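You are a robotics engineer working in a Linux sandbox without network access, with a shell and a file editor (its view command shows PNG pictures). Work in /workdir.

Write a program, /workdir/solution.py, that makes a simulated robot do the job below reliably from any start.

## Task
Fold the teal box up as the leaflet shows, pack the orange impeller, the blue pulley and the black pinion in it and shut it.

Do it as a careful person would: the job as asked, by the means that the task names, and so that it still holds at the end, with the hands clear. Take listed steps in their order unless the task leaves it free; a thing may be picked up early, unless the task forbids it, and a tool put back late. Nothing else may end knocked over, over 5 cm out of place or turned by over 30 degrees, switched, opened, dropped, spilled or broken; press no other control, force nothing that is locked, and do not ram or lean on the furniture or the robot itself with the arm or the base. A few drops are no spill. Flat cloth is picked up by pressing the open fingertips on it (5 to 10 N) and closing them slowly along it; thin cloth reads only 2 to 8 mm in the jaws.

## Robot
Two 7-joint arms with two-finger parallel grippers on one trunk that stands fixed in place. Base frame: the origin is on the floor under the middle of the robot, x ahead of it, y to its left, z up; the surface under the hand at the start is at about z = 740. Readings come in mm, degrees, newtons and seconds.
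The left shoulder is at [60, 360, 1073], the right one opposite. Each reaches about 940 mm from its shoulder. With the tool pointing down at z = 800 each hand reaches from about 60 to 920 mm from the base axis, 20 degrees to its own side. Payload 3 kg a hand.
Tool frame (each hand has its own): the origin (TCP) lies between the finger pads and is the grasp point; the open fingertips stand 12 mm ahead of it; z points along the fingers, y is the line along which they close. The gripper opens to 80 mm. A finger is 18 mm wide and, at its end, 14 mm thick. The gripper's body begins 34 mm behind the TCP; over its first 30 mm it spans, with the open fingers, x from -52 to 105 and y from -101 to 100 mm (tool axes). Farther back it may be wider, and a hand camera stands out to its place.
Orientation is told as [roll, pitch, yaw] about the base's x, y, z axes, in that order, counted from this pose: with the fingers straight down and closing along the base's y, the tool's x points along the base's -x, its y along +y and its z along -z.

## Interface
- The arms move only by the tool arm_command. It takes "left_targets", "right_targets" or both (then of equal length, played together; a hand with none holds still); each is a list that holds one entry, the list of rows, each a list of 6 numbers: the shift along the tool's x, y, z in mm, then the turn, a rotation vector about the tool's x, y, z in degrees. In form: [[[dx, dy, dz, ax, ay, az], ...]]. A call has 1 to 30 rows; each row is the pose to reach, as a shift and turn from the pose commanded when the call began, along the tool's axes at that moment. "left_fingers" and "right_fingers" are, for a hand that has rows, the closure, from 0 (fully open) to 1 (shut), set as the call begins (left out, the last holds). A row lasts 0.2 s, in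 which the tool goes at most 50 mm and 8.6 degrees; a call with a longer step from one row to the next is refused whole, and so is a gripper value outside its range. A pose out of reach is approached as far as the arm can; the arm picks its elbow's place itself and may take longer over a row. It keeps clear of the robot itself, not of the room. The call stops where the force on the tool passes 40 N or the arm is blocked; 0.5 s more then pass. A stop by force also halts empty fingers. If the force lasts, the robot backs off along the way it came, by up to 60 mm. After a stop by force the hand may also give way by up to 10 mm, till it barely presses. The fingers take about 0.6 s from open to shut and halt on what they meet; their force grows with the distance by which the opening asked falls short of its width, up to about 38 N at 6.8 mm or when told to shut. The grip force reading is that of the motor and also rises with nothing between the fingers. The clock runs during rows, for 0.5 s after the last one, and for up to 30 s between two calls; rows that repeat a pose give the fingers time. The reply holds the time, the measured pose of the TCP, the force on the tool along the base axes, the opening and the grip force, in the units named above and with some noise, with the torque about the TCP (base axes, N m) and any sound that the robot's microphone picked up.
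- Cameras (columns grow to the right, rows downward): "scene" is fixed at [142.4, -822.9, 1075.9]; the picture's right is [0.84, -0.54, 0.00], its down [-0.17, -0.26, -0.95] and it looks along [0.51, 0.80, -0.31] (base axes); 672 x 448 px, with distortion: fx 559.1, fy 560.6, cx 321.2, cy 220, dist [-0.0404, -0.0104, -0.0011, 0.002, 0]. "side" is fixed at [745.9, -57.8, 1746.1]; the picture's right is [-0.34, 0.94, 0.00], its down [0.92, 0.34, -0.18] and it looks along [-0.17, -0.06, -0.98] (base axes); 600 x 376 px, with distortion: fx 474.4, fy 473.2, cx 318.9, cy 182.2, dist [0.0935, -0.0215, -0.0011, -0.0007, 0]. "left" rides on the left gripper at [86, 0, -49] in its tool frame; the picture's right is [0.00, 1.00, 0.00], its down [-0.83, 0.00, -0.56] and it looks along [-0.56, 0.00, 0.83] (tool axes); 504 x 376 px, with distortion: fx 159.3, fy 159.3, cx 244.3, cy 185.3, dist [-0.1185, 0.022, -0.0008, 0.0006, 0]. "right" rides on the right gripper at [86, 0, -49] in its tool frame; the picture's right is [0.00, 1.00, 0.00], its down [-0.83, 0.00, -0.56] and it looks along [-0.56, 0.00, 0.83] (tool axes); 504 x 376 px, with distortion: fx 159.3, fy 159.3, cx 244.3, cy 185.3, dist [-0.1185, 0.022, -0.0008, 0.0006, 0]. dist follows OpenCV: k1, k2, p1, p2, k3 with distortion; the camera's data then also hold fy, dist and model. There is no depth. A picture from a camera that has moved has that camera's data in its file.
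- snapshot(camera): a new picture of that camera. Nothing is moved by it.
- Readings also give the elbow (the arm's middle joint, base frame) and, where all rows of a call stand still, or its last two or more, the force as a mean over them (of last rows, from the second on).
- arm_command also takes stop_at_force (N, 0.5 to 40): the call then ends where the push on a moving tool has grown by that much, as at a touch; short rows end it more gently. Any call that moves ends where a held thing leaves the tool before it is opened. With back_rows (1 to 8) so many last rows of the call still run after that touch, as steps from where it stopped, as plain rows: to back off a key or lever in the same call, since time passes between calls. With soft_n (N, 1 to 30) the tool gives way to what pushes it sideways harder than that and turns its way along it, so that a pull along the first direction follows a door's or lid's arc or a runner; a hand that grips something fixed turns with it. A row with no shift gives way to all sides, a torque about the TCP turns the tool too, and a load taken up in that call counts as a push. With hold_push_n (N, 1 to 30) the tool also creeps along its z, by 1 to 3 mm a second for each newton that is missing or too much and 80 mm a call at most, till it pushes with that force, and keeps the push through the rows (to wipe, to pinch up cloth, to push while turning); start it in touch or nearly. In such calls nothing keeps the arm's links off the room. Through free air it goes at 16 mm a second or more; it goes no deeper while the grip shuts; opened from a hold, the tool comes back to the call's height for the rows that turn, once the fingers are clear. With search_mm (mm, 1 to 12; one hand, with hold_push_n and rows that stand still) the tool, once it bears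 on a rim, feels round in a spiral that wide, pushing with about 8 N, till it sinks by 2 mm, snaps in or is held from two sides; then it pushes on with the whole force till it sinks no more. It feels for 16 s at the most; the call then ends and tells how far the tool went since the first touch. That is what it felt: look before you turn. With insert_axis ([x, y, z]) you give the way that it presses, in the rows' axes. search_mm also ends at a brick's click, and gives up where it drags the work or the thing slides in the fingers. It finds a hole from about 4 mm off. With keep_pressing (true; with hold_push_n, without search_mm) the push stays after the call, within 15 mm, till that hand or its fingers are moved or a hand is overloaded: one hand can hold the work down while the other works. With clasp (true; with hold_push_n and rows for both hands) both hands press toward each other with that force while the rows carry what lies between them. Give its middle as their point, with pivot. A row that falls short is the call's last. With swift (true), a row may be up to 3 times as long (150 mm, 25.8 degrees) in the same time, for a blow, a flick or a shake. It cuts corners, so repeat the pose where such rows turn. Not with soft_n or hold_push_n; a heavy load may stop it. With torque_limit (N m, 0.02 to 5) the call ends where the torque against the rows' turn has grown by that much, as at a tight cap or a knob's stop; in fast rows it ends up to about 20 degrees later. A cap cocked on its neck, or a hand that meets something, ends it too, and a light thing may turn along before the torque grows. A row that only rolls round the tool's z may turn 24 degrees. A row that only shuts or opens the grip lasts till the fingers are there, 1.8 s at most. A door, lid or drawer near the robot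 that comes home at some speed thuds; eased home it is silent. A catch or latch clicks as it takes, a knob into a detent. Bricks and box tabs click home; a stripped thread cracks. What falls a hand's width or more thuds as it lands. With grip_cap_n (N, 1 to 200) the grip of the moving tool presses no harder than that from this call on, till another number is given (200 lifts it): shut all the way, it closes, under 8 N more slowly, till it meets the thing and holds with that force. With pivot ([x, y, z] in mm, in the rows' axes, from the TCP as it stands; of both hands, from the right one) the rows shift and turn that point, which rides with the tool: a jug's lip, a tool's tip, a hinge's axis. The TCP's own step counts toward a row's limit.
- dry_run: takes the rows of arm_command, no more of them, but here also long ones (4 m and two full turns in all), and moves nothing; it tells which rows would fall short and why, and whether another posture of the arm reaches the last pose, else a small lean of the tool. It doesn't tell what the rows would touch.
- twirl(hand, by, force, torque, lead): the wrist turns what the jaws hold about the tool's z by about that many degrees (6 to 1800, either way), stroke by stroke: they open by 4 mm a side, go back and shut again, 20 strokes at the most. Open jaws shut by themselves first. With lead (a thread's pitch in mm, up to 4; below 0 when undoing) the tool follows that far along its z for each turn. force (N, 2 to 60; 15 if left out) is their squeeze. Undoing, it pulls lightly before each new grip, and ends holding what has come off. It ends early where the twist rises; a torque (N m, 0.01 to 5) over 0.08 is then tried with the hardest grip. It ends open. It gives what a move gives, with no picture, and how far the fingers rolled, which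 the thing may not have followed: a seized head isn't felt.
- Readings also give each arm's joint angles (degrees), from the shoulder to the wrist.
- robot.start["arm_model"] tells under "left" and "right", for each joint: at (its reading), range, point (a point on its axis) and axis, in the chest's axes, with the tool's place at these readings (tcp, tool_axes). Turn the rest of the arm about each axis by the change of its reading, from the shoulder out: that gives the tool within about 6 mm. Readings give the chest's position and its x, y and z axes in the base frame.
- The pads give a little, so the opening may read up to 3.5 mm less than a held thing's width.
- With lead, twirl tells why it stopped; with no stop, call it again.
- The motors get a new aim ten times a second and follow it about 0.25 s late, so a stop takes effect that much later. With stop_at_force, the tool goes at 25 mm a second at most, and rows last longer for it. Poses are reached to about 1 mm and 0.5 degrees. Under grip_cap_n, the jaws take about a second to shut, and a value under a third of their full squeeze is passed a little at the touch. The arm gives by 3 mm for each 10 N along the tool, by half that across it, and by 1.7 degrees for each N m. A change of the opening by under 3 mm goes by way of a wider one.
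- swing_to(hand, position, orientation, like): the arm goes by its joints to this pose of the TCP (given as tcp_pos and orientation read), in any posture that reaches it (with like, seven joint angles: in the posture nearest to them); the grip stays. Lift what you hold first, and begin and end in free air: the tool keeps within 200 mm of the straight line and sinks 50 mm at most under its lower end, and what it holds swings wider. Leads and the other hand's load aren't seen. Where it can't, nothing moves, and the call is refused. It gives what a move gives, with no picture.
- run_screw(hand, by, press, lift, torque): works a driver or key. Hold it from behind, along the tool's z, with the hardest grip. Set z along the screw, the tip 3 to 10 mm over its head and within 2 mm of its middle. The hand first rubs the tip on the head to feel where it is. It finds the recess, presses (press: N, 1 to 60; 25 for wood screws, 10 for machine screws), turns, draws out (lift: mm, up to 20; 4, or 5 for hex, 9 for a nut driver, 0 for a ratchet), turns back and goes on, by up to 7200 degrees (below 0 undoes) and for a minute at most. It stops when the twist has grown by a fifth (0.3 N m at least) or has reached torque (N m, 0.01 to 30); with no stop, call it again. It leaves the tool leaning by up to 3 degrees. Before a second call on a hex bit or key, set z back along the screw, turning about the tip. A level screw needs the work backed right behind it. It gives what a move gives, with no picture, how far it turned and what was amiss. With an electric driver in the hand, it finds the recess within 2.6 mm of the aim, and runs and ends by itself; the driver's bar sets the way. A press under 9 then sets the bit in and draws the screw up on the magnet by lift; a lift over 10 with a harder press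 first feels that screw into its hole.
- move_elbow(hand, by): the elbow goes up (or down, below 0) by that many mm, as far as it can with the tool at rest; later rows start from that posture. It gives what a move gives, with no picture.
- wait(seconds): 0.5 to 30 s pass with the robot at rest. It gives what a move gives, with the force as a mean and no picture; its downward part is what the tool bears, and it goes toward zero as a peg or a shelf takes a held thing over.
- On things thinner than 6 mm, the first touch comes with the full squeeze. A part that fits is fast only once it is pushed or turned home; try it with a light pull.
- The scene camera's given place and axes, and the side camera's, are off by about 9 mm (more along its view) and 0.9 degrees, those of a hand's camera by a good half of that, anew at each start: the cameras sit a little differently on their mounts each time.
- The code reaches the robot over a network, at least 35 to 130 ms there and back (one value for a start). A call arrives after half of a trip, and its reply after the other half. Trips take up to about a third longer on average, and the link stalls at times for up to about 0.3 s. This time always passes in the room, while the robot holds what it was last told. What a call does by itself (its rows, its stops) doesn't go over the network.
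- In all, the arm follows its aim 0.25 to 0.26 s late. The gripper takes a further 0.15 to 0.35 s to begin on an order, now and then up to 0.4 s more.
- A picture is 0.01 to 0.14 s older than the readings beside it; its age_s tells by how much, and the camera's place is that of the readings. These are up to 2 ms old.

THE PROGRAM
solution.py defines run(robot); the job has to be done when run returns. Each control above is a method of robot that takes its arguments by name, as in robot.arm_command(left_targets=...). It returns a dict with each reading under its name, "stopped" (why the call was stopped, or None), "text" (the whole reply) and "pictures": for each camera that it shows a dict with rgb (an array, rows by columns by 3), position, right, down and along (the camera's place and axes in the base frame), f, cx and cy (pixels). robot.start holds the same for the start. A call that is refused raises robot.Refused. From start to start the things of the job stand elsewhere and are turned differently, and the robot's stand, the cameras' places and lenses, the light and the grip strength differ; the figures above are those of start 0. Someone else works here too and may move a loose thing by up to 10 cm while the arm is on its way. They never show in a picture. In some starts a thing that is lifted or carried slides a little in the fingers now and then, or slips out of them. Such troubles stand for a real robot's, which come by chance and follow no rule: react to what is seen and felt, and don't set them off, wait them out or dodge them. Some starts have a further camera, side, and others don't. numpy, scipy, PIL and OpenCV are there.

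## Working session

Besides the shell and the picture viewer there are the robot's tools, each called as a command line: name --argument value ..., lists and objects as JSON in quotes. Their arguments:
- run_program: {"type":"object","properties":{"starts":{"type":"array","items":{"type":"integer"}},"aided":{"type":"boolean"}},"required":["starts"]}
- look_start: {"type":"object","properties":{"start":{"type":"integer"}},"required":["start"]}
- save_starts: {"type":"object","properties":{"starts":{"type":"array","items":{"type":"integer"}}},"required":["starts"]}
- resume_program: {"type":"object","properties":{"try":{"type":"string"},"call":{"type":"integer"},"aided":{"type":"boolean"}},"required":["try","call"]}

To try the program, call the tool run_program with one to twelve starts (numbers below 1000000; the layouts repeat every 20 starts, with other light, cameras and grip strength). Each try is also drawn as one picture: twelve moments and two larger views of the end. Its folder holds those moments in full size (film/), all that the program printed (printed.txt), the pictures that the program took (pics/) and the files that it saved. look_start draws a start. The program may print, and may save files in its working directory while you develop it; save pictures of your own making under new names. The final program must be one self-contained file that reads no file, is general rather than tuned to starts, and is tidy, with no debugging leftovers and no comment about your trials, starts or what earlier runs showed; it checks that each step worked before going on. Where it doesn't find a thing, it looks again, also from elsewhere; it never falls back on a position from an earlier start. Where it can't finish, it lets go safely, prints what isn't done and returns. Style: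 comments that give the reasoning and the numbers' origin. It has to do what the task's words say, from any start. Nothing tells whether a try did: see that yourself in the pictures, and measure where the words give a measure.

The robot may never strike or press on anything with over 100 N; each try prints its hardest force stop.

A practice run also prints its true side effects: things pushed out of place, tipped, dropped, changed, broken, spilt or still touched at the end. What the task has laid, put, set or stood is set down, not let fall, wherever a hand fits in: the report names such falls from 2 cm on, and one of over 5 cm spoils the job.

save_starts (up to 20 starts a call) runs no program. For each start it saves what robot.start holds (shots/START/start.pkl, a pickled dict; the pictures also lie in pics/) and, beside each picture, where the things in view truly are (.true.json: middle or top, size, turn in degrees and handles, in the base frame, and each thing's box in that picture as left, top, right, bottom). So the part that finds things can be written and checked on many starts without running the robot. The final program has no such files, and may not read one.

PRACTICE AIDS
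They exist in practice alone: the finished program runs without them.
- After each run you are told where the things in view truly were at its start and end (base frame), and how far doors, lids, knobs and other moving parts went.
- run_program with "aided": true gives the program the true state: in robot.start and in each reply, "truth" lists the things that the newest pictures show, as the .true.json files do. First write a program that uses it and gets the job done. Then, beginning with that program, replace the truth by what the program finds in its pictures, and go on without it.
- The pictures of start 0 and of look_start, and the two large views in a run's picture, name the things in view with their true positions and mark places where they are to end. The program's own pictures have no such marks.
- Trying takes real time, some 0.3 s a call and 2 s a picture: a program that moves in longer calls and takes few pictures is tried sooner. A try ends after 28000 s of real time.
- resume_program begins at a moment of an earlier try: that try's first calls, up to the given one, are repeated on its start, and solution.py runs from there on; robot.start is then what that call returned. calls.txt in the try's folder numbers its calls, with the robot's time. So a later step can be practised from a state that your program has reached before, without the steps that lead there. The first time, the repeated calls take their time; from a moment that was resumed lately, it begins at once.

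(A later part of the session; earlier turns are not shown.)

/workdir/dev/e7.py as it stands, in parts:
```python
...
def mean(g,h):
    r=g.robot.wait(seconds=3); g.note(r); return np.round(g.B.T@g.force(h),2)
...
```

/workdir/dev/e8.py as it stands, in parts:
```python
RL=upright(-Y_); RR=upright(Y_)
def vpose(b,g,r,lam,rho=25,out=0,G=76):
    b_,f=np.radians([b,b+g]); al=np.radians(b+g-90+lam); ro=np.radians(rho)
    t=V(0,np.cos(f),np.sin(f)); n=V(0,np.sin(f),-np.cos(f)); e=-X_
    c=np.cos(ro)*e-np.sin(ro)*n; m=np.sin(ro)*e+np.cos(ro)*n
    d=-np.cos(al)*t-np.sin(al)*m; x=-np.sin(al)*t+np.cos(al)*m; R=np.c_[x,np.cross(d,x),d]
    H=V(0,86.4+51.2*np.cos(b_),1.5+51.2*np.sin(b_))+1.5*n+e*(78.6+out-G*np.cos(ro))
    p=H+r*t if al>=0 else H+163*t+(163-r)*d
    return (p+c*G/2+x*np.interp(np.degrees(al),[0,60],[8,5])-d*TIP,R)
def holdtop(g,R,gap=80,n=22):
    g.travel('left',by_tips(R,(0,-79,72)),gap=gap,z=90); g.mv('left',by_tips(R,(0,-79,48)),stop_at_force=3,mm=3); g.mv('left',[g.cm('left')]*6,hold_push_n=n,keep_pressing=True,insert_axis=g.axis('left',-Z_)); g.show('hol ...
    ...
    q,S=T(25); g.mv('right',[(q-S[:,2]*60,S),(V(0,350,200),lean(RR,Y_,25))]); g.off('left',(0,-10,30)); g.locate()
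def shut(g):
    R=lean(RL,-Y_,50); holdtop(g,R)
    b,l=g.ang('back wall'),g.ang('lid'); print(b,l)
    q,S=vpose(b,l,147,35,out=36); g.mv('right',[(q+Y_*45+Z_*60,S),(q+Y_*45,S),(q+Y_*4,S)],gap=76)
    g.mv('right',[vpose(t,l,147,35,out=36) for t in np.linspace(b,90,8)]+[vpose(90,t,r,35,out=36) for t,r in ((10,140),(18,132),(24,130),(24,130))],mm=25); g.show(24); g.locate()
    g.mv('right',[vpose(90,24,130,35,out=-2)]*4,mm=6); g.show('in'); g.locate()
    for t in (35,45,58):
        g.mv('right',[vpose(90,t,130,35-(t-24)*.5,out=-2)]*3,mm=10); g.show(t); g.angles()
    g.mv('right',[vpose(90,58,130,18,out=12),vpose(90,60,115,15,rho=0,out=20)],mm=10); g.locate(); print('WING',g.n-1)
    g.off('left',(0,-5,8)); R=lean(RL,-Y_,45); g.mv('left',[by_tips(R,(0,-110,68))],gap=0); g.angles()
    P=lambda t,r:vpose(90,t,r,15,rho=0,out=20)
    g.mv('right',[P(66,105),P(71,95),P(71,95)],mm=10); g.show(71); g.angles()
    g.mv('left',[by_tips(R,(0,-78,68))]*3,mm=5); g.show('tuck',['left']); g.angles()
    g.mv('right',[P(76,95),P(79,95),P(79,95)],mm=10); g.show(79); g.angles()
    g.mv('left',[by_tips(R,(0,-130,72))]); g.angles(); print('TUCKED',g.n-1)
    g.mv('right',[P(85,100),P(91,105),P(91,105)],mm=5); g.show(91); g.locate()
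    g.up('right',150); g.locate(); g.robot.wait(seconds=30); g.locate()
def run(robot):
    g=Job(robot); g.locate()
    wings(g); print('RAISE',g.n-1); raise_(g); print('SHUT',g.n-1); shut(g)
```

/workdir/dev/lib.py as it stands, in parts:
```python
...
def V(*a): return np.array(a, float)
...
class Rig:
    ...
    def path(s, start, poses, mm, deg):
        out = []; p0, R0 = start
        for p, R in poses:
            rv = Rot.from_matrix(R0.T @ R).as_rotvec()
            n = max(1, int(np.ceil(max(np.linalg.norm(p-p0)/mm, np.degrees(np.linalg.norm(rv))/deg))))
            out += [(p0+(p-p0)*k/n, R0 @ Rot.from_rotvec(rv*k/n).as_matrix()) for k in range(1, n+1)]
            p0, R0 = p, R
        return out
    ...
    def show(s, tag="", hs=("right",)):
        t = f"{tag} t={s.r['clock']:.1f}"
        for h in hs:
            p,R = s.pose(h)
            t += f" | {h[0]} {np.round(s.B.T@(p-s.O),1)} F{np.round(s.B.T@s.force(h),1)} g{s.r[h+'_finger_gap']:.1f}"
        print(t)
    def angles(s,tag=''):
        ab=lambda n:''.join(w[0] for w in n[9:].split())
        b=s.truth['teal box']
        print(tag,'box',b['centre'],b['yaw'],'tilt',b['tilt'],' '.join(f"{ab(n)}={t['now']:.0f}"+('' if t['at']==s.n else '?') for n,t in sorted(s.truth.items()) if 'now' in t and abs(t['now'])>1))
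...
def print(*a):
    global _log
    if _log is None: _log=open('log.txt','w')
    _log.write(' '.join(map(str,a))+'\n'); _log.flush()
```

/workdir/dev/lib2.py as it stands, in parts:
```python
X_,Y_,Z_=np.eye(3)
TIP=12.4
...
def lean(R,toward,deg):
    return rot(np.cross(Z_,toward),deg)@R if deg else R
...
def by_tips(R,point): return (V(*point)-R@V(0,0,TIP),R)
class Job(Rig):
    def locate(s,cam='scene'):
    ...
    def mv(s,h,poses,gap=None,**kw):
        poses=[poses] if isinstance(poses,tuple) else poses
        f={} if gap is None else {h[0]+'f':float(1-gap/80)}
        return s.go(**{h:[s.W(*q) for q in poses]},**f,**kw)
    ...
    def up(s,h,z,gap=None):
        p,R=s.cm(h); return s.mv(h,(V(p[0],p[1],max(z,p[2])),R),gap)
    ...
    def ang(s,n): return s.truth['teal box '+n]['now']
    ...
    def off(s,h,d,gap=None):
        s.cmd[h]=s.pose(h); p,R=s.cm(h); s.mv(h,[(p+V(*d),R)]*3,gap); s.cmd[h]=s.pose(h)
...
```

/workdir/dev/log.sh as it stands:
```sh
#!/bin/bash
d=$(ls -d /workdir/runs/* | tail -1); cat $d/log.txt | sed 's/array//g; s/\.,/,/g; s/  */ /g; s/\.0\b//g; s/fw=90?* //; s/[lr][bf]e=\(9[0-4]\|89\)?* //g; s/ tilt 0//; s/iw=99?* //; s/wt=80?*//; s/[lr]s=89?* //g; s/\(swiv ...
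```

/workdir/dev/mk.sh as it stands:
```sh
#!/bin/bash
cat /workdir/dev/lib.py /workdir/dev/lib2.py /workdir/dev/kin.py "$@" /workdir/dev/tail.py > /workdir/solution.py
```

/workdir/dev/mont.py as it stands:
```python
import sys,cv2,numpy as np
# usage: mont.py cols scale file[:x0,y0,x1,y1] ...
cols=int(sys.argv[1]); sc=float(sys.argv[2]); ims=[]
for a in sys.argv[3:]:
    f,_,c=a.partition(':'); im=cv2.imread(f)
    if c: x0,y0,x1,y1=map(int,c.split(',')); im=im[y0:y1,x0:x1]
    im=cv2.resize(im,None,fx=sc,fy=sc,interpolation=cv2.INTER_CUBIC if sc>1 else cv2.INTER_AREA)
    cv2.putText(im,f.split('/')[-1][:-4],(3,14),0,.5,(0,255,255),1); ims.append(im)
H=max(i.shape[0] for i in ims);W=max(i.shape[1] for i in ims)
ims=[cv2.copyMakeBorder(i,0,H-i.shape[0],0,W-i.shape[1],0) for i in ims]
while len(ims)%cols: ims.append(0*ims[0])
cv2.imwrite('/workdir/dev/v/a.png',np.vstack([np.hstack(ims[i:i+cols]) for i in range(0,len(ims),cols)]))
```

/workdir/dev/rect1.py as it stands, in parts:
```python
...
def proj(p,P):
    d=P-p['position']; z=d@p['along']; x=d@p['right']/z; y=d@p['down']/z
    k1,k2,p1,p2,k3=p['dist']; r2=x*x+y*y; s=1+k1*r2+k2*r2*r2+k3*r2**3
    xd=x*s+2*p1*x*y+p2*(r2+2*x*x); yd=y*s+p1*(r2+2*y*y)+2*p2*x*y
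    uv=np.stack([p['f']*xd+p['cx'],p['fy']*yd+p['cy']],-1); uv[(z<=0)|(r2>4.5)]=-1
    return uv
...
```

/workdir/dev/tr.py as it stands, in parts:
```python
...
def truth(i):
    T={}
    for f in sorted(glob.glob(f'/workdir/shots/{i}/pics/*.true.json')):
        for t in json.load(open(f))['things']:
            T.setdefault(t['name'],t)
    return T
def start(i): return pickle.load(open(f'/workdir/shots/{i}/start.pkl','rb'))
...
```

```bash
cd /workdir
python3 - <<'E'
s=open('dev/e8.py').read()
a=s.index('def vpose'); b=s.index('def holdtop'); c=s.index('def shut')
s=s[:a]+'''def vpose(b,g,r,lam,th=45,u=36,clear=0,out=0,G=76,rho=None):
    b_,f=np.radians([b,b+g]); al=np.radians(b+g-90+lam); th=np.radians(th)
    depth=u*np.sin(th)-1.5*np.cos(th)+1.5
    ro=np.arcsin((depth+clear)/G) if rho is None else np.radians(rho)
    t=V(0,np.cos(f),np.sin(f)); n=V(0,np.sin(f),-np.cos(f)); e=-X_
    c=np.cos(ro)*e-np.sin(ro)*n; m=np.sin(ro)*e+np.cos(ro)*n
    d=-np.cos(al)*t-np.sin(al)*m; x=-np.sin(al)*t+np.cos(al)*m; R=np.c_[x,np.cross(d,x),d]
    H=V(0,86.4+51.2*np.cos(b_),1.5+51.2*np.sin(b_))+(1.5+clear)*n+e*(77.1+u*np.cos(th)+1.5*np.sin(th)+out-G*np.cos(ro))
    p=H+r*t if al>=0 else H+163*t+(163-r)*d
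    return (p+c*G/2+x*np.interp(np.degrees(al),[0,60],[8,5])-d*TIP,R)
'''+s[b:c]+'''def shut(g):
    R=lean(RL,-Y_,50); holdtop(g,R,n=26); H=['left','right']
    b,l=g.ang('back wall'),g.ang('lid'); print(b,l)
    q,S=vpose(b,l,147,35,out=10); g.mv('right',[(q+Y_*45+Z_*60,S),(q+Y_*45,S),(q+Y_*4,S)],gap=76)
    g.mv('right',[vpose(t,l,147,35,out=10) for t in np.linspace(b,90,8)]+[vpose(90,t,r,35,out=10) for t,r in ((10,140),(18,132),(24,128),(24,128))],mm=25); g.show(24,H); g.locate()
    for th,cl in ((45,0),(55,4),(65,6),(75,6),(85,6),(92,6)):
        g.mv('right',[vpose(90,24,128,35,th,clear=cl)]*3,mm=6); g.show(th,H); g.angles()
    for t in (30,35,40,45,52,58):
        g.mv('right',[vpose(90,t,128,35-(t-24)*.5,92,clear=np.interp(t,[24,35],[6,1]))]*3,mm=10); g.show(t,H); g.angles()
    g.mv('right',[vpose(90,58,128,18,92,out=12),vpose(90,60,115,15,92,rho=0,out=20)],mm=10); g.locate(); print('WING',g.n-1)
    g.off('left',(0,-5,8)); R=lean(RL,-Y_,45); g.mv('left',[by_tips(R,(0,-110,68))],gap=0); g.angles()
    P=lambda t,r:vpose(90,t,r,15,92,rho=0,out=20)
    g.mv('right',[P(66,105),P(71,95),P(71,95)],mm=10); g.show(71); g.angles()
    g.mv('left',[by_tips(R,(0,-78,68))]*3,mm=5); g.show('tuck',['left']); g.angles()
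    g.mv('right',[P(76,95),P(79,95),P(79,95)],mm=10); g.show(79); g.angles()
    g.mv('left',[by_tips(R,(0,-130,72))]); g.angles(); print('TUCKED',g.n-1)
    g.mv('right',[P(85,100),P(91,105),P(91,105)],mm=5); g.show(91); g.locate()
    g.up('right',150); g.locate(); g.robot.wait(seconds=30); g.locate()
def run(robot):
    g=Job(robot); g.locate(); g.truth['teal box back wall']={'now':21,'at':0}; g.truth['teal box lid']={'now':-1,'at':0}
    shut(g)
'''
open('dev/e9.py','w').write(s)
E
bash dev/mk.sh dev/e9.py
```

```text
(no output)
```

resume_program --try "049_start2" --call 186 --aided true

```text
start 2: the program ran to its end; ended at 400 s after 34 calls; force stops 0; side effects: none; picture: runs/050_start2/film.png
truly, at the start (base frame, mm): teal box middle [580.0, -120.0, 742.0], turned 170.0 degrees; orange impeller middle [476.0, 163.0, 752.0], turned 87.0 degrees; teal box inside top [580.0, -122.0, 743.0], turned 170.0 degrees; blue pulley middle [633.0, 243.0, 753.0], turned -96.0 degrees; black pinion middle [599.0, 138.0, 753.0], turned -170.0 degrees; teal box back wall middle [561.0, -231.0, 742.0], turned to -0.1 degrees (shut 90.0, open 0.0); teal box left back ear middle [667.0, -249.0, 742.0], turned to -0.0 degrees (shut 90.0, open 0.0); teal box left side middle [686.0, -138.0, 742.0], turned to -0.0 degrees (shut 90.0, open 0.0); box leaflet middle [835.0, -209.0, 873.0], turned -92.0 degrees; teal box right back ear middle [456.0, -212.0, 742.0], turned to -0.0 degrees (shut 90.0, open 0.0); teal box lid middle [543.0, -336.0, 741.0], turned to 0.1 degrees (shut 90.0, open 0.0); teal box left lid wing middle [638.0, -356.0, 741.0], turned to 0.0 degrees (shut 90.0, open 0.0); teal box right side middle [474.0, -102.0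, 742.0], turned to -0.0 degrees (shut 90.0, open 0.0); teal box right lid wing middle [447.0, -323.0, 741.0], turned to 0.0 degrees (shut 90.0, open 0.0); teal box front wall middle [599.0, -10.0, 742.0], turned to 0.0 degrees (shut 90.0, open 0.0); teal box left front ear middle [705.0, -28.0, 742.0], turned to 0.0 degrees (shut 90.0, open 0.0)
truly, at the end (base frame, mm): teal box middle [467.0, -23.0, 741.0], turned -179.0 degrees; orange impeller middle [476.0, 163.0, 752.0], turned 87.0 degrees; teal box inside top [467.0, -25.0, 743.0], turned -179.0 degrees; blue pulley middle [633.0, 243.0, 753.0], turned -96.0 degrees; black pinion middle [599.0, 138.0, 753.0], turned -170.0 degrees; teal box wall top middle [465.0, 60.0, 793.0], turned to 81.2 degrees (shut 90.0, open 0.0); teal box front wall middle [465.0, 63.0, 767.0], turned to 89.5 degrees (shut 90.0, open 0.0); teal box inner wall middle [465.0, 56.0, 768.0], turned to 97.9 degrees (shut 90.0, open 0.0); teal box lid flap middle [465.0, 53.0, 765.0], turned to 88.6 degrees (shut 90.0, open 0.0); teal box right front ear middle [413.0, 59.0, 767.0], turned to 89.6 degrees (shut 90.0, open 0.0); teal box lid middle [467.0, -28.0, 789.0], turned to 91.7 degrees (shut 90.0, open 0.0); teal box left lid wing middle [545.0, -24.0, 769.0], turned to 87.9 degrees (shut 90.0, open 0.0); teal box left side middle [549.0, -22.0, 767.0], turned to 89.6 degrees (shut 90.0, open 0.0); teal box left back ear middle [522.0, -104.0, 767.0], turned to 93.3 degrees (shut 90.0, open 0.0); teal box back wall middle [469.0, -110.0, 767.0], turned to 90.6 degrees (shut 90.0, open 0.0); teal box right lid wing middle [391.0, -27.0, 769.0], turned to 92.6 degrees (shut 90.0, open 0.0)
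truly, parts that move: teal box back wall turns from 90 (shut) to 0 (open) degrees: -0.1 at the start, -1 to 90.6 on the way, 90.6 at the end; teal box left back ear turns from 90 (shut) to 0 (open) degrees: -0 at the start, -0 to 93.6 on the way, 93.3 at the end; teal box left side turns from 90 (shut) to 0 (open) degrees: -0 at the start, -0 to 89.6 on the way, 89.6 at the end; teal box right back ear turns from 90 (shut) to 0 (open) degrees: -0 at the start, -0 to 92.8 on the way, 92.7 at the end; teal box lid turns from 90 (shut) to 0 (open) degrees: 0.1 at the start, -1.6 to 91.7 on the way, 91.7 at the end; teal box left lid wing turns from 90 (shut) to 0 (open) degrees: 0 at the start, 0 to 90.9 on the way, 87.9 at the end; teal box right side turns from 90 (shut) to 0 (open) degrees: -0 at the start, -0 to 88.8 on the way, 88.8 at the end; teal box right lid wing turns from 90 (shut) to 0 (open) degrees: 0 at the start, 0 to 172 on the way, 92.6 at the end
```

```bash
cd /workdir; bash dev/log.sh | sed 's/bw=21? //'
```

```text
[2 yaw 178.6] box [464, -40, 741] 179 l=-1 lf=80 
hold t=331.4 | l [ 0.2 -87.7 68.7] F[ 1.4 -0.8 24.5] g79.8
[6 yaw 178.6] box [464, -40, 741] 179 bw=21 l=-1 lf=80 
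21.1 -1.1
24 t=338.2 | l [ -0. -87.8 68.7] F[ 2.1 -1.1 25.5] g79.8 | r [-81.6 33.9 172.7] F[-0.6 0.8 0.4] g76.5
[9 yaw 178.6] box [464, -40, 742] 179 iw=98 llw=45 l=24 lf=80 rlw=93 wt=81
45 t=339.7 | l [ 0.5 -88.2 68.7] F[ 2.2 -0.3 24.8] g79.8 | r [-72.9 34.5 172.7] F[-1.5 1.1 1.3] g76.6
 box [464, -40, 742] 179 tilt 1 iw=98 llw=45 l=23 lf=80 rlw=93 wt=81
55 t=341.7 | l [ 0.5 -88. 68.7] F[ 2.4 -1. 24.5] g79.8 | r [-70.5 33.3 171.6] F[-0.3 0.9 -0.2] g76.5
 box [464, -40, 742] 179 iw=98 llw=57 l=23 lf=80 rlw=93 wt=81
65 t=342.9 | l [ 0.5 -88. 68.7] F[ 1.8 0. 24. ] g79.8 | r [-68.4 32.3 171.3] F[-1.7 0.8 0.2] g76.6
 box [464, -40, 742] 179 tilt 1 iw=98 llw=65 l=23 lf=80 rlw=93 wt=81
75 t=344.1 | l [ 0.5 -88.1 68.7] F[ 2.4 -1.3 24.4] g79.8 | r [-63.5 31.1 171.1] F[-2.6 0.3 -0.3] g76.8
 box [464, -40, 743] 179 tilt 1 iw=98 llw=75 l=23 lf=80 rlw=93 wt=81
85 t=345.3 | l [ 0.5 -88. 68.7] F[ 2.1 -0.2 24.7] g79.8 | r [-58.6 30.4 170. ] F[-2.6 1. 0.7] g76.8
 box [464, -40, 742] 179 tilt 1 iw=98 llw=84 l=24 lf=80 rlw=93 wt=81
92 t=346.5 | l [ 0.5 -88.1 68.7] F[ 1.7 -1.2 25.1] g79.8 | r [-54.3 29.8 170.4] F[-2.6 0.6 0.5] g77.2
 box [464, -40, 743] 179 tilt 1 iw=98 llw=91 l=23 lf=80 rlw=93 wt=81
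30 t=347.9 | l [ 0.5 -88.2 68.7] F[ 2.4 -1. 25.8] g79.8 | r [-52.8 17.4 163.4] F[-2. 0.5 -0.1] g76.7
 box [464, -40, 743] 179 tilt 1 iw=98 llw=91 l=29 lf=80 rlw=93 wt=81
35 t=349.3 | l [ 0.5 -88.3 68.7] F[ 2.8 -1.5 25.1] g79.8 | r [-51.9 8.3 155.9] F[-3.1 1.2 0.2] g76.7
 box [464, -40, 743] 178 tilt 1 iw=98 llw=90 l=34 lf=80 rlw=93 wt=81
40 t=350.7 | l [ 0.6 -88.3 68.7] F[ 0.7 -1.5 25.4] g79.8 | r [-51.7 -0.6 148.1] F[-2.4 1.8 0.9] g76.7
 box [464, -40, 743] 178 tilt 1 iw=98 llw=91 l=39 lf=80 rlw=93 wt=81
45 t=352.1 | l [ 0.6 -88.3 68.7] F[ 2.2 -1.3 24. ] g79.8 | r [-52.2 -8. 139.9] F[-3.5 1.3 0.5] g76.7
 box [464, -40, 743] 179 tilt 1 iw=98 llw=90 l=44 lf=80 rlw=93 wt=81
52 t=353.5 | l [ 0.6 -88.2 68.7] F[ 2.1 -1.7 24.9] g79.8 | r [-52.4 -16.7 127.5] F[-1.9 0.6 0.2] g76.7
 box [464, -40, 743] 179 tilt 1 iw=98 llw=89 l=51 lf=80 rlw=93 wt=81
58 t=354.9 | l [ 0.7 -88.1 68.7] F[ 0.8 -1.3 24.5] g79.8 | r [-52.6 -23.7 115.6] F[-2.6 1.9 -0.2] g76.7
 box [464, -40, 742] 179 tilt 1 iw=98 llw=89 l=57 lf=80 rlw=93 wt=81
[23 yaw 178.6] box [464, -40, 742] 179 iw=98 llw=87 l=60 lf=80 rlw=93 wt=81
WING 22
 box [467, -32, 741] -179 bw=90 iw=98 llw=87 l=58 lf=80 rlw=93 wt=81
71 t=361 | r [-59. 3.9 95.6] F[-0.6 -1.1 1.2] g76.1
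 box [467, -32, 741] -179 bw=91 iw=98 llw=87 l=69 lf=80 rlw=93 wt=81
tuck t=363.4 | l [ -0.2 -88.1 75.1] F[-0.6 -1.1 -0.4] g0
 box [466, -32, 741] -179 bw=91 iw=98 llw=87 l=68 lf=115 rlw=93 wt=81
79 t=364.6 | r [-59.1 0.8 86. ] F[0.1 0.4 7.7] g76.5
 box [467, -32, 741] -179 bw=91 iw=98 llw=87 l=75 lf=124 rlw=93 wt=81
 box [467, -32, 741] -179 bw=90 iw=98 llw=87 l=77 lf=97 rlw=93 wt=81
TUCKED 28
91 t=367.6 | r [-59.1 -11.1 65. ] F[-0. 1.9 4.6] g76.3
[31 yaw -178.8] box [467, -23, 741] -179 bw=91 iw=98 llw=88 ls=90 l=92 lf=89 rlw=93 wt=81
[33 yaw -178.8] box [467, -23, 741] -179 bw=91 iw=98 llw=88 ls=90 l=92 lf=89 rlw=93 wt=81
[34 yaw -178.8] box [467, -23, 741] -179 bw=91 iw=98 llw=88 ls=90 l=92 lf=89 rlw=93 wt=81
```

```bash
cd /workdir
cat dev/lay.py; cat dev/cl.py dev/cl3.py; python3 - <<'E'
import sys; sys.path.insert(0,'dev')
from tr import *
for i in range(20):
    T=truth(i); s=start(i); b=T['teal box']; l=T['box leaflet']
    print(i,b['centre'][:2],b['yaw'],'leaf',l['centre'][:2],l['yaw'],[T[n]['centre'][:2] for n in('orange impeller','blue pulley','black pinion')],'L',np.round(s['left_tcp_pos']),'R',np.round(s['right_tcp_pos']),'side' in s['pictures'],np.round(s['pictures']['scene']['position']))
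E
```

```text
LAY=[(643, -149, 155), (450, -61, 192), (580, -120, 170), (523, -204, 181), (462, -231, 164), (517, -173, 178), (634, -141, 146), (562, -63, 176), (505, -224, 191), (648, -224, 184), (590, -52, 188), (594, -193, 191), (490, -113, 207), (513, -187, 158), (628, -177, 165), (534, -124, 174), (558, -53, 199), (521, -100, 147), (487, -48, 182), (472, -176, 201)]
exec(open('dev/lib.py').read().split('_log=None')[0]); exec(open('dev/lib2.py').read()); exec(open('dev/kin.py').read())
import sys; sys.path.insert(0,'dev')
from tr import *
S=start(2); AR={h:Arm(S,h) for h in ('left','right')}
RL=upright(-Y_); RR=upright(Y_)
def conf(h,box,pose,sw):
    B=rot('z',box[2]); q=AR[h].ik((V(box[0],box[1],740)+B@pose[0],B@pose[1]),sw)
    return q
def ev(box,L,Rr,sl,sr):
    ql=conf('left',box,L,sl); qr=conf('right',box,Rr,sr)
    if ql is None or qr is None: return ('noL' if ql is None else 'noR')
    a=AR['left'].balls(ql); b=AR['right'].balls(qr)
    return round(gap(np.vstack(a),np.vstack(b))),round(gap(a[0],a[2])),round(gap(b[0],b[2])),int(ql[3]),int(qr[3])
if __name__=='__main__':
  for n,box,L,Rr in [('042',(456,-39,180),by_tips(lean(RL,-Y_,12),(0,165,3)),(V(141,266,16),RR)),
   ('043',(456,-39,180),by_tips(lean(RL,-Y_,5),(0,175,3)),(V(141,266,16),RR)),
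   ('034',(490,-170,180),by_tips(lean(RL,-Y_,8),(73,-49,24)),(V(82,62,38),lean(RR,Y_,17))),
   ('035',(490,-170,180),by_tips(lean(RL,-Y_,17),(73,-49,24)),(V(82,62,38),lean(RR,Y_,19))),
   ('031near',(580,-120,170),by_tips(lean(upright(X_),-X_,7),(15,-70,3)),(V(153,68,16),RR)),
   ('031far',(429,-150,180),by_tips(lean(upright(X_),-X_,7),(25,-70,3)),(V(-153,68,16),RR)),
   ('031fold',(429,-150,180),by_tips(lean(upright(X_),-X_,7),(25,-70,3)),(V(-55,68,30),RR))]:
    print(n,[ev(box,L,Rr,a,b) for a,b in ((0,0),(40,0),(40,15),(40,30),(45,45))])
exec(open('dev/cl.py').read().split('if __name__')[0])
HX=lean(upright(X_),-X_,7); T=by_tips
ST={
'far':[(T(HX,(25,-70,3)),(V(x,68,20),RR)) for x in (-153,-55)],
'backears':[((V(82,-55,38),lean(RL,-Y_,15)),T(lean(RR,Y_,10),p)) for p in ((140,117,24),(72,49,24),(-148,117,24),(-76,49,24))],
'frontears':[(T(lean(RL,-Y_,10),p),(V(82,62,38),lean(RR,Y_,15))) for p in ((140,-117,24),(72,-49,24),(-148,-117,24),(-76,-49,24))],
'front(hold near)':[(T(upright(X_),p),(V(82,62,38),lean(RR,Y_,15))) for p in ((10,-235,2),(10,-75,55))],
'front(hold far)':[(T(upright(X_),p),(V(-82,62,38),lean(RR,Y_,15))) for p in ((10,-235,2),(10,-75,55))],
'wingA near':[(T(lean(RL,-Y_,10),(0,168,3)),(V(x,268,20),lean(RR,Y_,l))) for x,l in ((141,0),(48,12))],
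'wingA far':[(T(lean(RL,-Y_,10),(0,168,3)),(V(x,268,20),lean(RR,Y_,l))) for x,l in ((-141,0),(-48,12))],
'wingB near':[((V(x,200,20),lean(RL,-Y_,l)),T(lean(RR,Y_,15),(0,298,3))) for x,l in ((141,0),(48,8))],
'flap':[(T(lean(RL,-Y_,10),(0,175,3)),P) for P in ((V(0,362,16),upright(X_)),(V(0,275,20),lean(RR,Y_,12)))],
}
import functools
def one(h,box,P,sw):
    q=conf(h,box,P,sw)
    if q is None or q[3]<35 or q[3]>171: return None
    b=AR[h].balls(q)
    return None if gap(b[0],b[2])<68 else np.vstack(b)
xs=(410,450,490,530,570); ys=(80,0,-80,-160,-240)
for n in sys.argv[1:] or ST:
    print(n,'x=',xs)
    for y in ys:
        row=[]
        for x in xs:
            best=(-99,0)
            for sr in (25,10,0):
                m=999
                for L,R in ST[n]:
                    a=one('left',(x,y,180),L,35); b=one('right',(x,y,180),R,sr)
                    m=min(m,-98 if a is None else -99 if b is None else gap(a,b))
                    if m<-90: break
                if m>best[0]: best=(m,sr)
                if m>25: break
            row.append('   L  ' if best[0]==-98 else '   R  ' if best[0]==-99 else f'{best[0]:3.0f}/{best[1]:2d}')
        print(f'{y:5d}',*row)Traceback (most recent call last):
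  File "<stdin>", line 4, in <module>
KeyError: 'box leaflet'
```

```bash
cd /workdir; python3 dev/rect1.py; python3 -c "
import cv2; im=cv2.imread('dev/v/a.png'); print(im.shape)"
```

```text
(1336, 2085, 3)
```

View /workdir/dev/v/a.png

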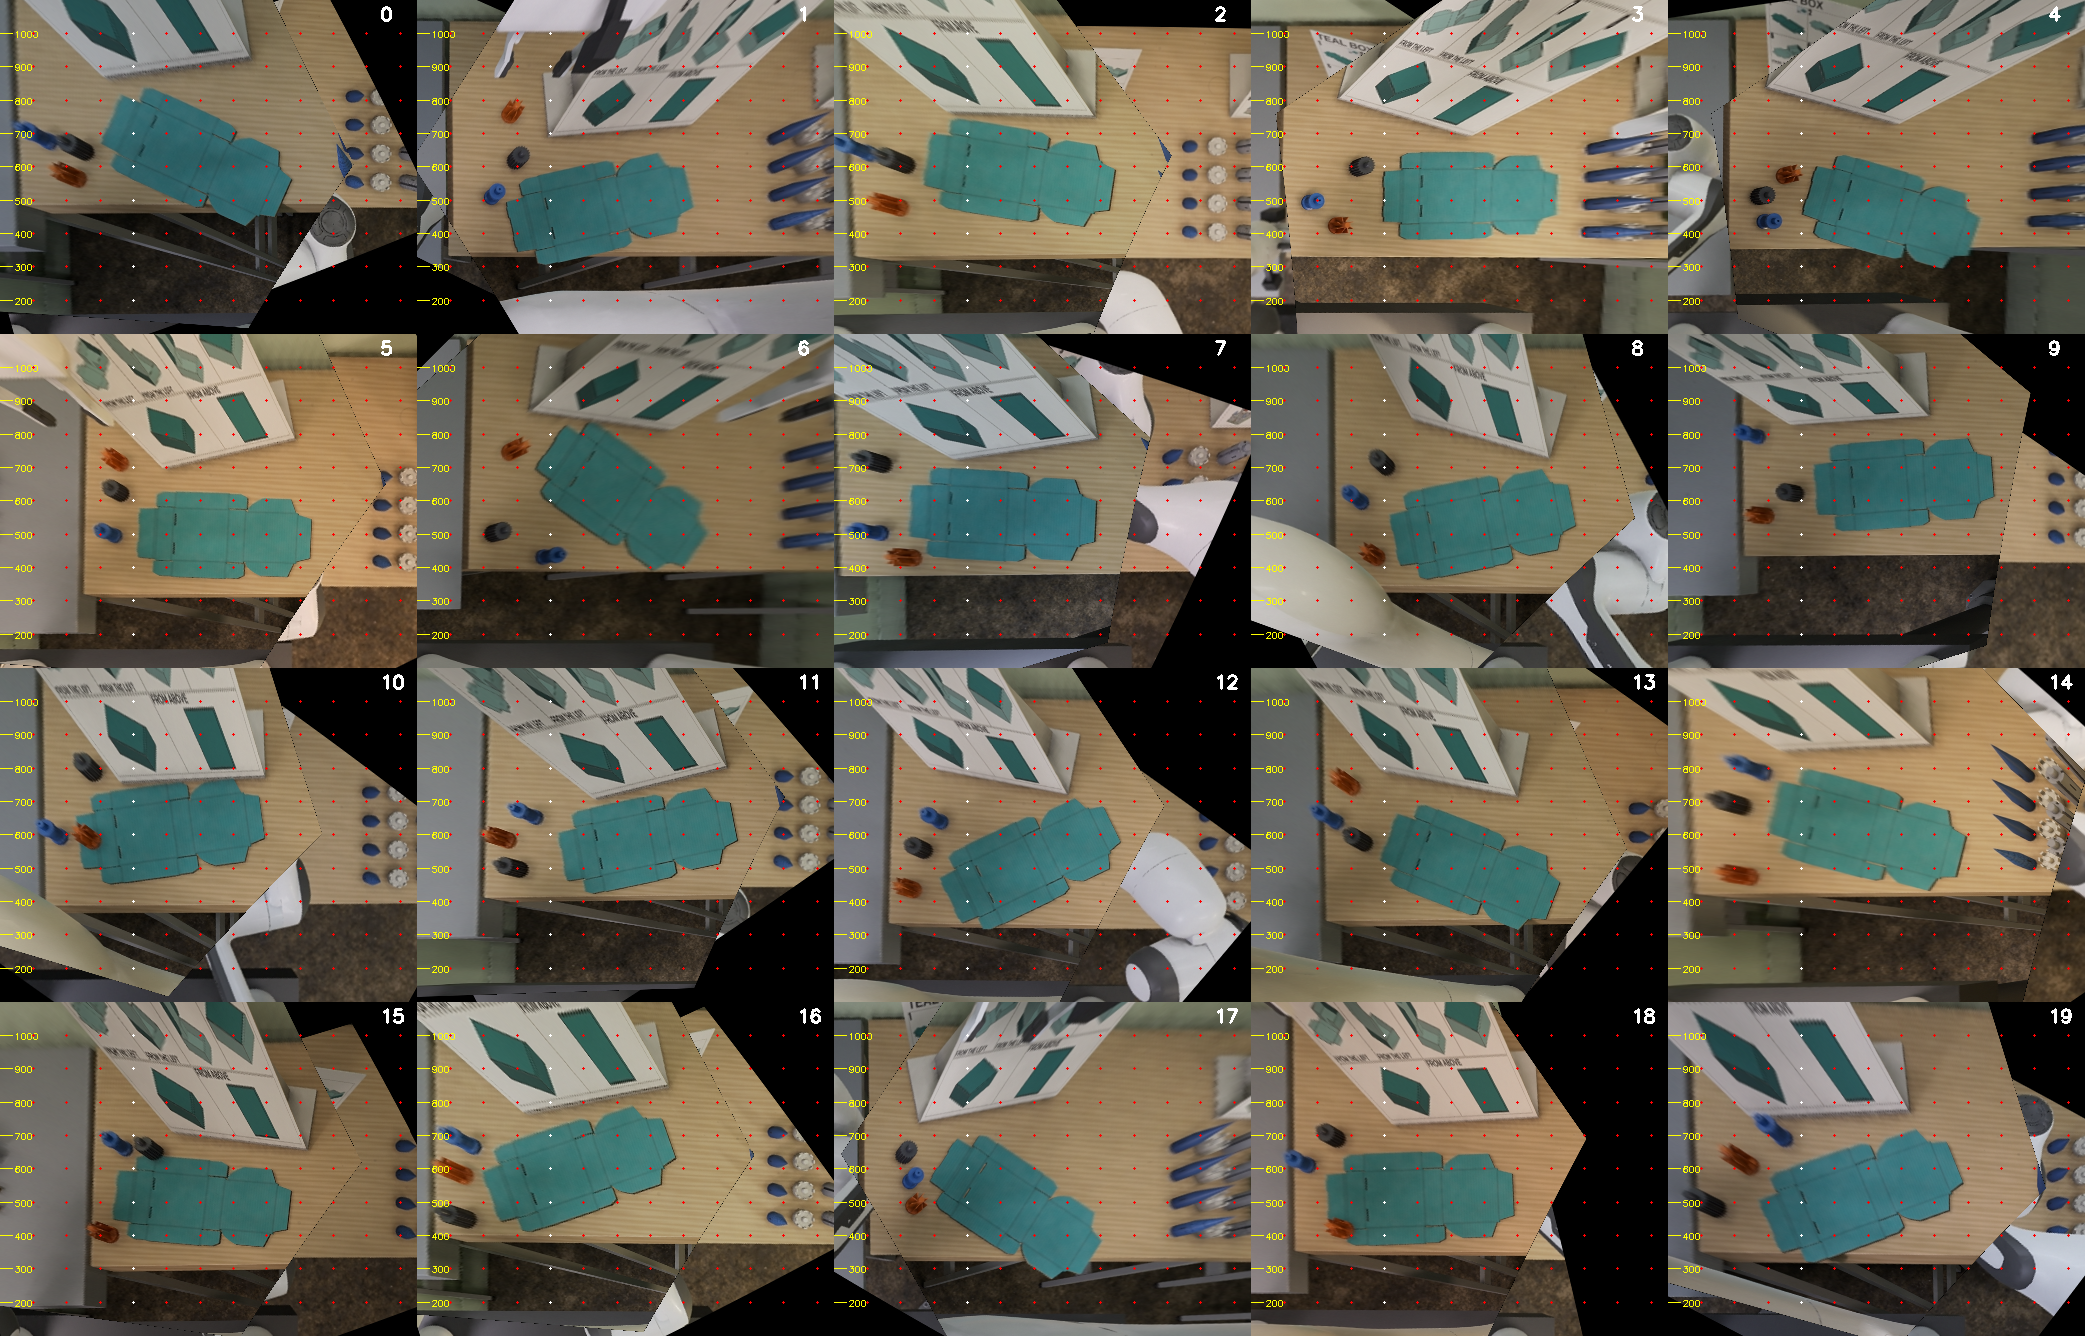

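```bash
cd /workdir; python3 dev/mont.py 4 0.9 $(for i in 0 6 10 15; do echo shots/$i/pics/000_left.png shots/$i/pics/000_right.png; done); cat shots/6/pics/000_left.json; python3 - <<'E'
import sys; sys.path.insert(0,'dev')
from tr import *
for i in range(20):
    s=start(i)
    print(i,'L',np.round(s['left_tcp_pos']),s['left_orientation'],'R',np.round(s['right_tcp_pos']),s['right_orientation'],'side' in s['pictures'],np.round(s['pictures']['scene']['position']),round(s['pictures']['left']['f']))
E
```

```text
{"position": [457.6, 232.5, 1038.8], "right": [-0.0003, 1.0, -0.0008], "down": [0.8269, 0.0006, 0.5623], "along": [0.5623, -0.0005, -0.8269], "f": 159.3, "cx": 244.3, "cy": 185.3, "fy": 159.3, "dist": [-0.1185, 0.022, -0.0008, 0.0006, 0], "model": "radial", "age_s": 0.03}0 L [656. 222. 987.] [0.0, 0.0, 0.0] R [ 602. -310.  988.] [0.0, 0.0, 0.0] True [ 142. -823. 1076.] 159
1 L [503. 327. 984.] [0.0, 0.0, 0.0] R [ 654. -194. 1064.] [0.0, 0.0, 0.0] True [  71.  625. 1260.] 159
2 L [ 526.  197. 1033.] [0.0, 0.0, 0.0] R [ 596. -206.  987.] [0.0, 0.0, 0.0] True [ 178. -899. 1050.] 159
3 L [ 518.  138. 1020.] [0.0, 0.0, 0.0] R [ 477. -222. 1004.] [0.0, 0.0, 0.0] True [ 391.  716. 1159.] 159
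4 L [ 511.  159. 1030.] [0.0, 0.0, 0.0] R [ 600. -316. 1001.] [0.0, 0.0, 0.0] True [ 406.  676. 1111.] 159
5 L [542. 199. 981.] [0.0, 0.0, 0.0] R [ 516. -304.  977.] [0.0, 0.0, 0.0] True [ 133. -850. 1195.] 159
6 L [544. 233. 990.] [0.0, 0.0, 0.0] R [ 587. -270. 1002.] [0.0, 0.0, 0.0] True [ 258. 1055. 1221.] 159
7 L [ 529.  320. 1008.] [0.0, 0.0, 0.0] R [ 670. -163.  986.] [0.0, 0.0, 0.0] True [ 382. -906. 1098.] 159
8 L [496. 130. 991.] [0.0, 0.0, 0.0] R [ 458. -331. 1036.] [0.0, 0.0, 0.0] True [ -84. -808. 1253.] 159
9 L [ 564.  262. 1065.] [0.0, 0.0, 0.0] R [ 617. -314. 1061.] [0.0, 0.0, 0.0] True [  462. -1004.  1250.] 159
10 L [ 462.  252. 1023.] [0.0, 0.0, 0.0] R [ 634. -253. 1028.] [0.0, 0.0, 0.0] True [  22. -670. 1153.] 159
11 L [ 496.  182. 1061.] [0.0, 0.0, 0.0] R [ 576. -281.  988.] [0.0, 0.0, 0.0] True [ 220. -976. 1119.] 159
12 L [ 578.  267. 1030.] [0.0, 0.0, 0.0] R [ 671. -156.  985.] [0.0, 0.0, 0.0] True [ 117. -843. 1227.] 159
13 L [ 572.  243. 1052.] [0.0, 0.0, 0.0] R [ 538. -318. 1036.] [0.0, 0.0, 0.0] True [  59. -839. 1146.] 159
14 L [ 599.  262. 1022.] [0.0, 0.0, 0.0] R [ 648. -258. 1064.] [0.0, 0.0, 0.0] True [  252. -1303.  1142.] 159
15 L [ 502.  225. 1058.] [0.0, 0.0, 0.0] R [ 565. -225.  998.] [0.0, 0.0, 0.0] True [  80. -876. 1119.] 159
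16 L [ 550.  366. 1004.] [0.0, 0.0, 0.0] R [ 537. -110.  988.] [0.0, 0.0, 0.0] True [ 112. -844. 1079.] 159
17 L [549. 259. 993.] [0.0, 0.0, 0.0] R [ 512. -198. 1027.] [0.0, 0.0, 0.0] True [ 106.  621. 1223.] 159
18 L [ 526.  317. 1065.] [0.0, 0.0, 0.0] R [ 582. -232.  996.] [0.0, 0.0, 0.0] True [ 130. -843. 1247.] 159
19 L [ 639.  163. 1019.] [0.0, 0.0, 0.0] R [ 493. -312.  980.] [0.0, 0.0, 0.0] True [ -46. -863. 1093.] 159
```

View /workdir/dev/v/a.png

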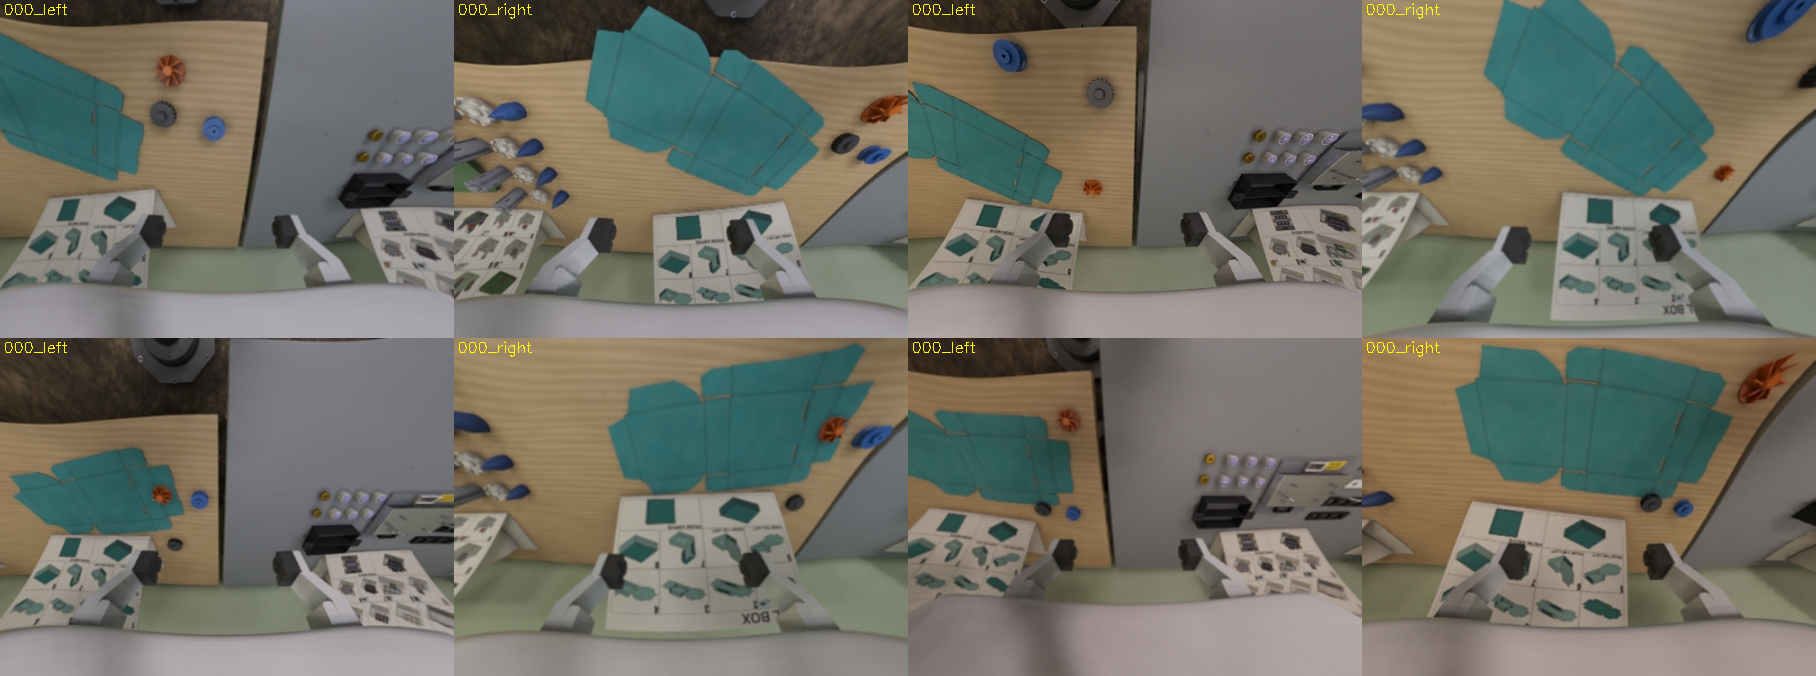

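```bash
cd /workdir; cat > dev/col.py <<'E'
import sys; sys.path.insert(0,'dev')
from rect1 import *
def ch(c): 
    c=np.array(c,float); return np.array([(c[...,0]-c[...,1])/(c[...,0]+c[...,1]+1),(c[...,2]-c[...,1])/(c[...,2]+c[...,1]+1),c.mean(-1)]).T
out={}
for i in range(20):
    s=start(i);T=truth(i);b=T['teal box'];a=np.radians(b['yaw']);B=np.array([[np.cos(a),-np.sin(a),0],[np.sin(a),np.cos(a),0],[0,0,1]])
    for h in('left','right'):
        p=s['pictures'][h]
        def samp(P,k,r=1):
            uv=proj(p,np.array([P],float))[0].round().astype(int)
            if 3<uv[0]<500 and 3<uv[1]<225: out.setdefault(k,[]).append(ch(np.median(p['rgb'][uv[1]-r:uv[1]+r+1,uv[0]-r:uv[0]+r+1].reshape(-1,3),0)))
        samp(b['centre'],'teal'); samp(b['centre']+B@[0,390,0],'wood'); samp(b['centre']+B@[-170,140,0],'wood')
        samp([250,b['centre'][1],740],'floor')
        out.setdefault('body',[]).append(ch(np.median(p['rgb'][362:,200:400].reshape(-1,3),0)))
        if h=='left':
            for n in('orange impeller','blue pulley','black pinion'): samp(T[n]['centre'],n,3)
            samp([550,480,740],'grey')
for k,v in out.items(): v=np.array(v); print(k,len(v),'\n',np.round(np.percentile(v,[0,10,50,90,100],axis=0).T,2))
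E
python3 dev/col.py; grep -a swivel runs/045_start2/log.txt | cut -c1-22 | tr '\n' ' '
```

```text
teal 40 
 [[-4.000e-01 -3.700e-01 -3.500e-01 -3.200e-01 -3.100e-01]
 [-4.000e-02 -3.000e-02 -0.000e+00  2.000e-02  5.000e-02]
 [ 6.167e+01  7.347e+01  8.533e+01  1.056e+02  1.220e+02]]
wood 59 
 [[ 1.0000e-02  5.0000e-02  8.0000e-02  1.0000e-01  1.2000e-01]
 [-1.9000e-01 -1.8000e-01 -1.5000e-01 -1.2000e-01 -3.0000e-02]
 [ 3.5330e+01  1.0420e+02  1.2167e+02  1.4960e+02  1.7133e+02]]
body 40 
 [[-2.0000e-02 -0.0000e+00  1.0000e-02  3.0000e-02  5.0000e-02]
 [-5.0000e-02 -2.0000e-02  1.0000e-02  2.0000e-02  4.0000e-02]
 [ 1.2967e+02  1.3530e+02  1.6700e+02  1.9600e+02  2.1800e+02]]
orange impeller 19 
 [[ 2.4000e-01  2.5000e-01  3.2000e-01  3.8000e-01  4.2000e-01]
 [-5.2000e-01 -4.7000e-01 -3.4000e-01 -2.4000e-01 -1.3000e-01]
 [ 4.4330e+01  6.1470e+01  8.0670e+01  1.1287e+02  1.3033e+02]]
blue pulley 20 
 [[-2.7000e-01 -2.5000e-01 -2.0000e-01 -1.5000e-01 -7.0000e-02]
 [ 1.3000e-01  2.0000e-01  2.4000e-01  2.6000e-01  2.8000e-01]
 [ 4.9000e+01  6.7500e+01  8.6830e+01  1.0053e+02  1.1267e+02]]
black pinion 19 
 [[-3.000e-02 -2.000e-02  0.000e+00  2.000e-02  4.000e-02]
 [-1.000e-02 -0.000e+00  1.000e-02  4.000e-02  6.000e-02]
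 [ 4.000e+01  4.340e+01  5.900e+01  7.667e+01  8.567e+01]]
grey 20 
 [[-2.0000e-02 -2.0000e-02 -1.0000e-02  1.0000e-02  2.0000e-02]
 [-1.0000e-02 -0.0000e+00  1.0000e-02  4.0000e-02  5.0000e-02]
 [ 8.1670e+01  9.3130e+01  1.1750e+02  1.3523e+02  1.4033e+02]]
 swivel [0, 25] [array  swivel [42, 25] [arra  swivel [42, 29] [arra  swivel [46, 29] [arra  swivel [47, 29] [arra  swivel [47, 24] [arra  swivel [47, 29] [arra  swivel [47, 9] [array  swivel [46, 14] [arra  swivel [46, 26] [arra  swivel [46, 20] [arra 
```

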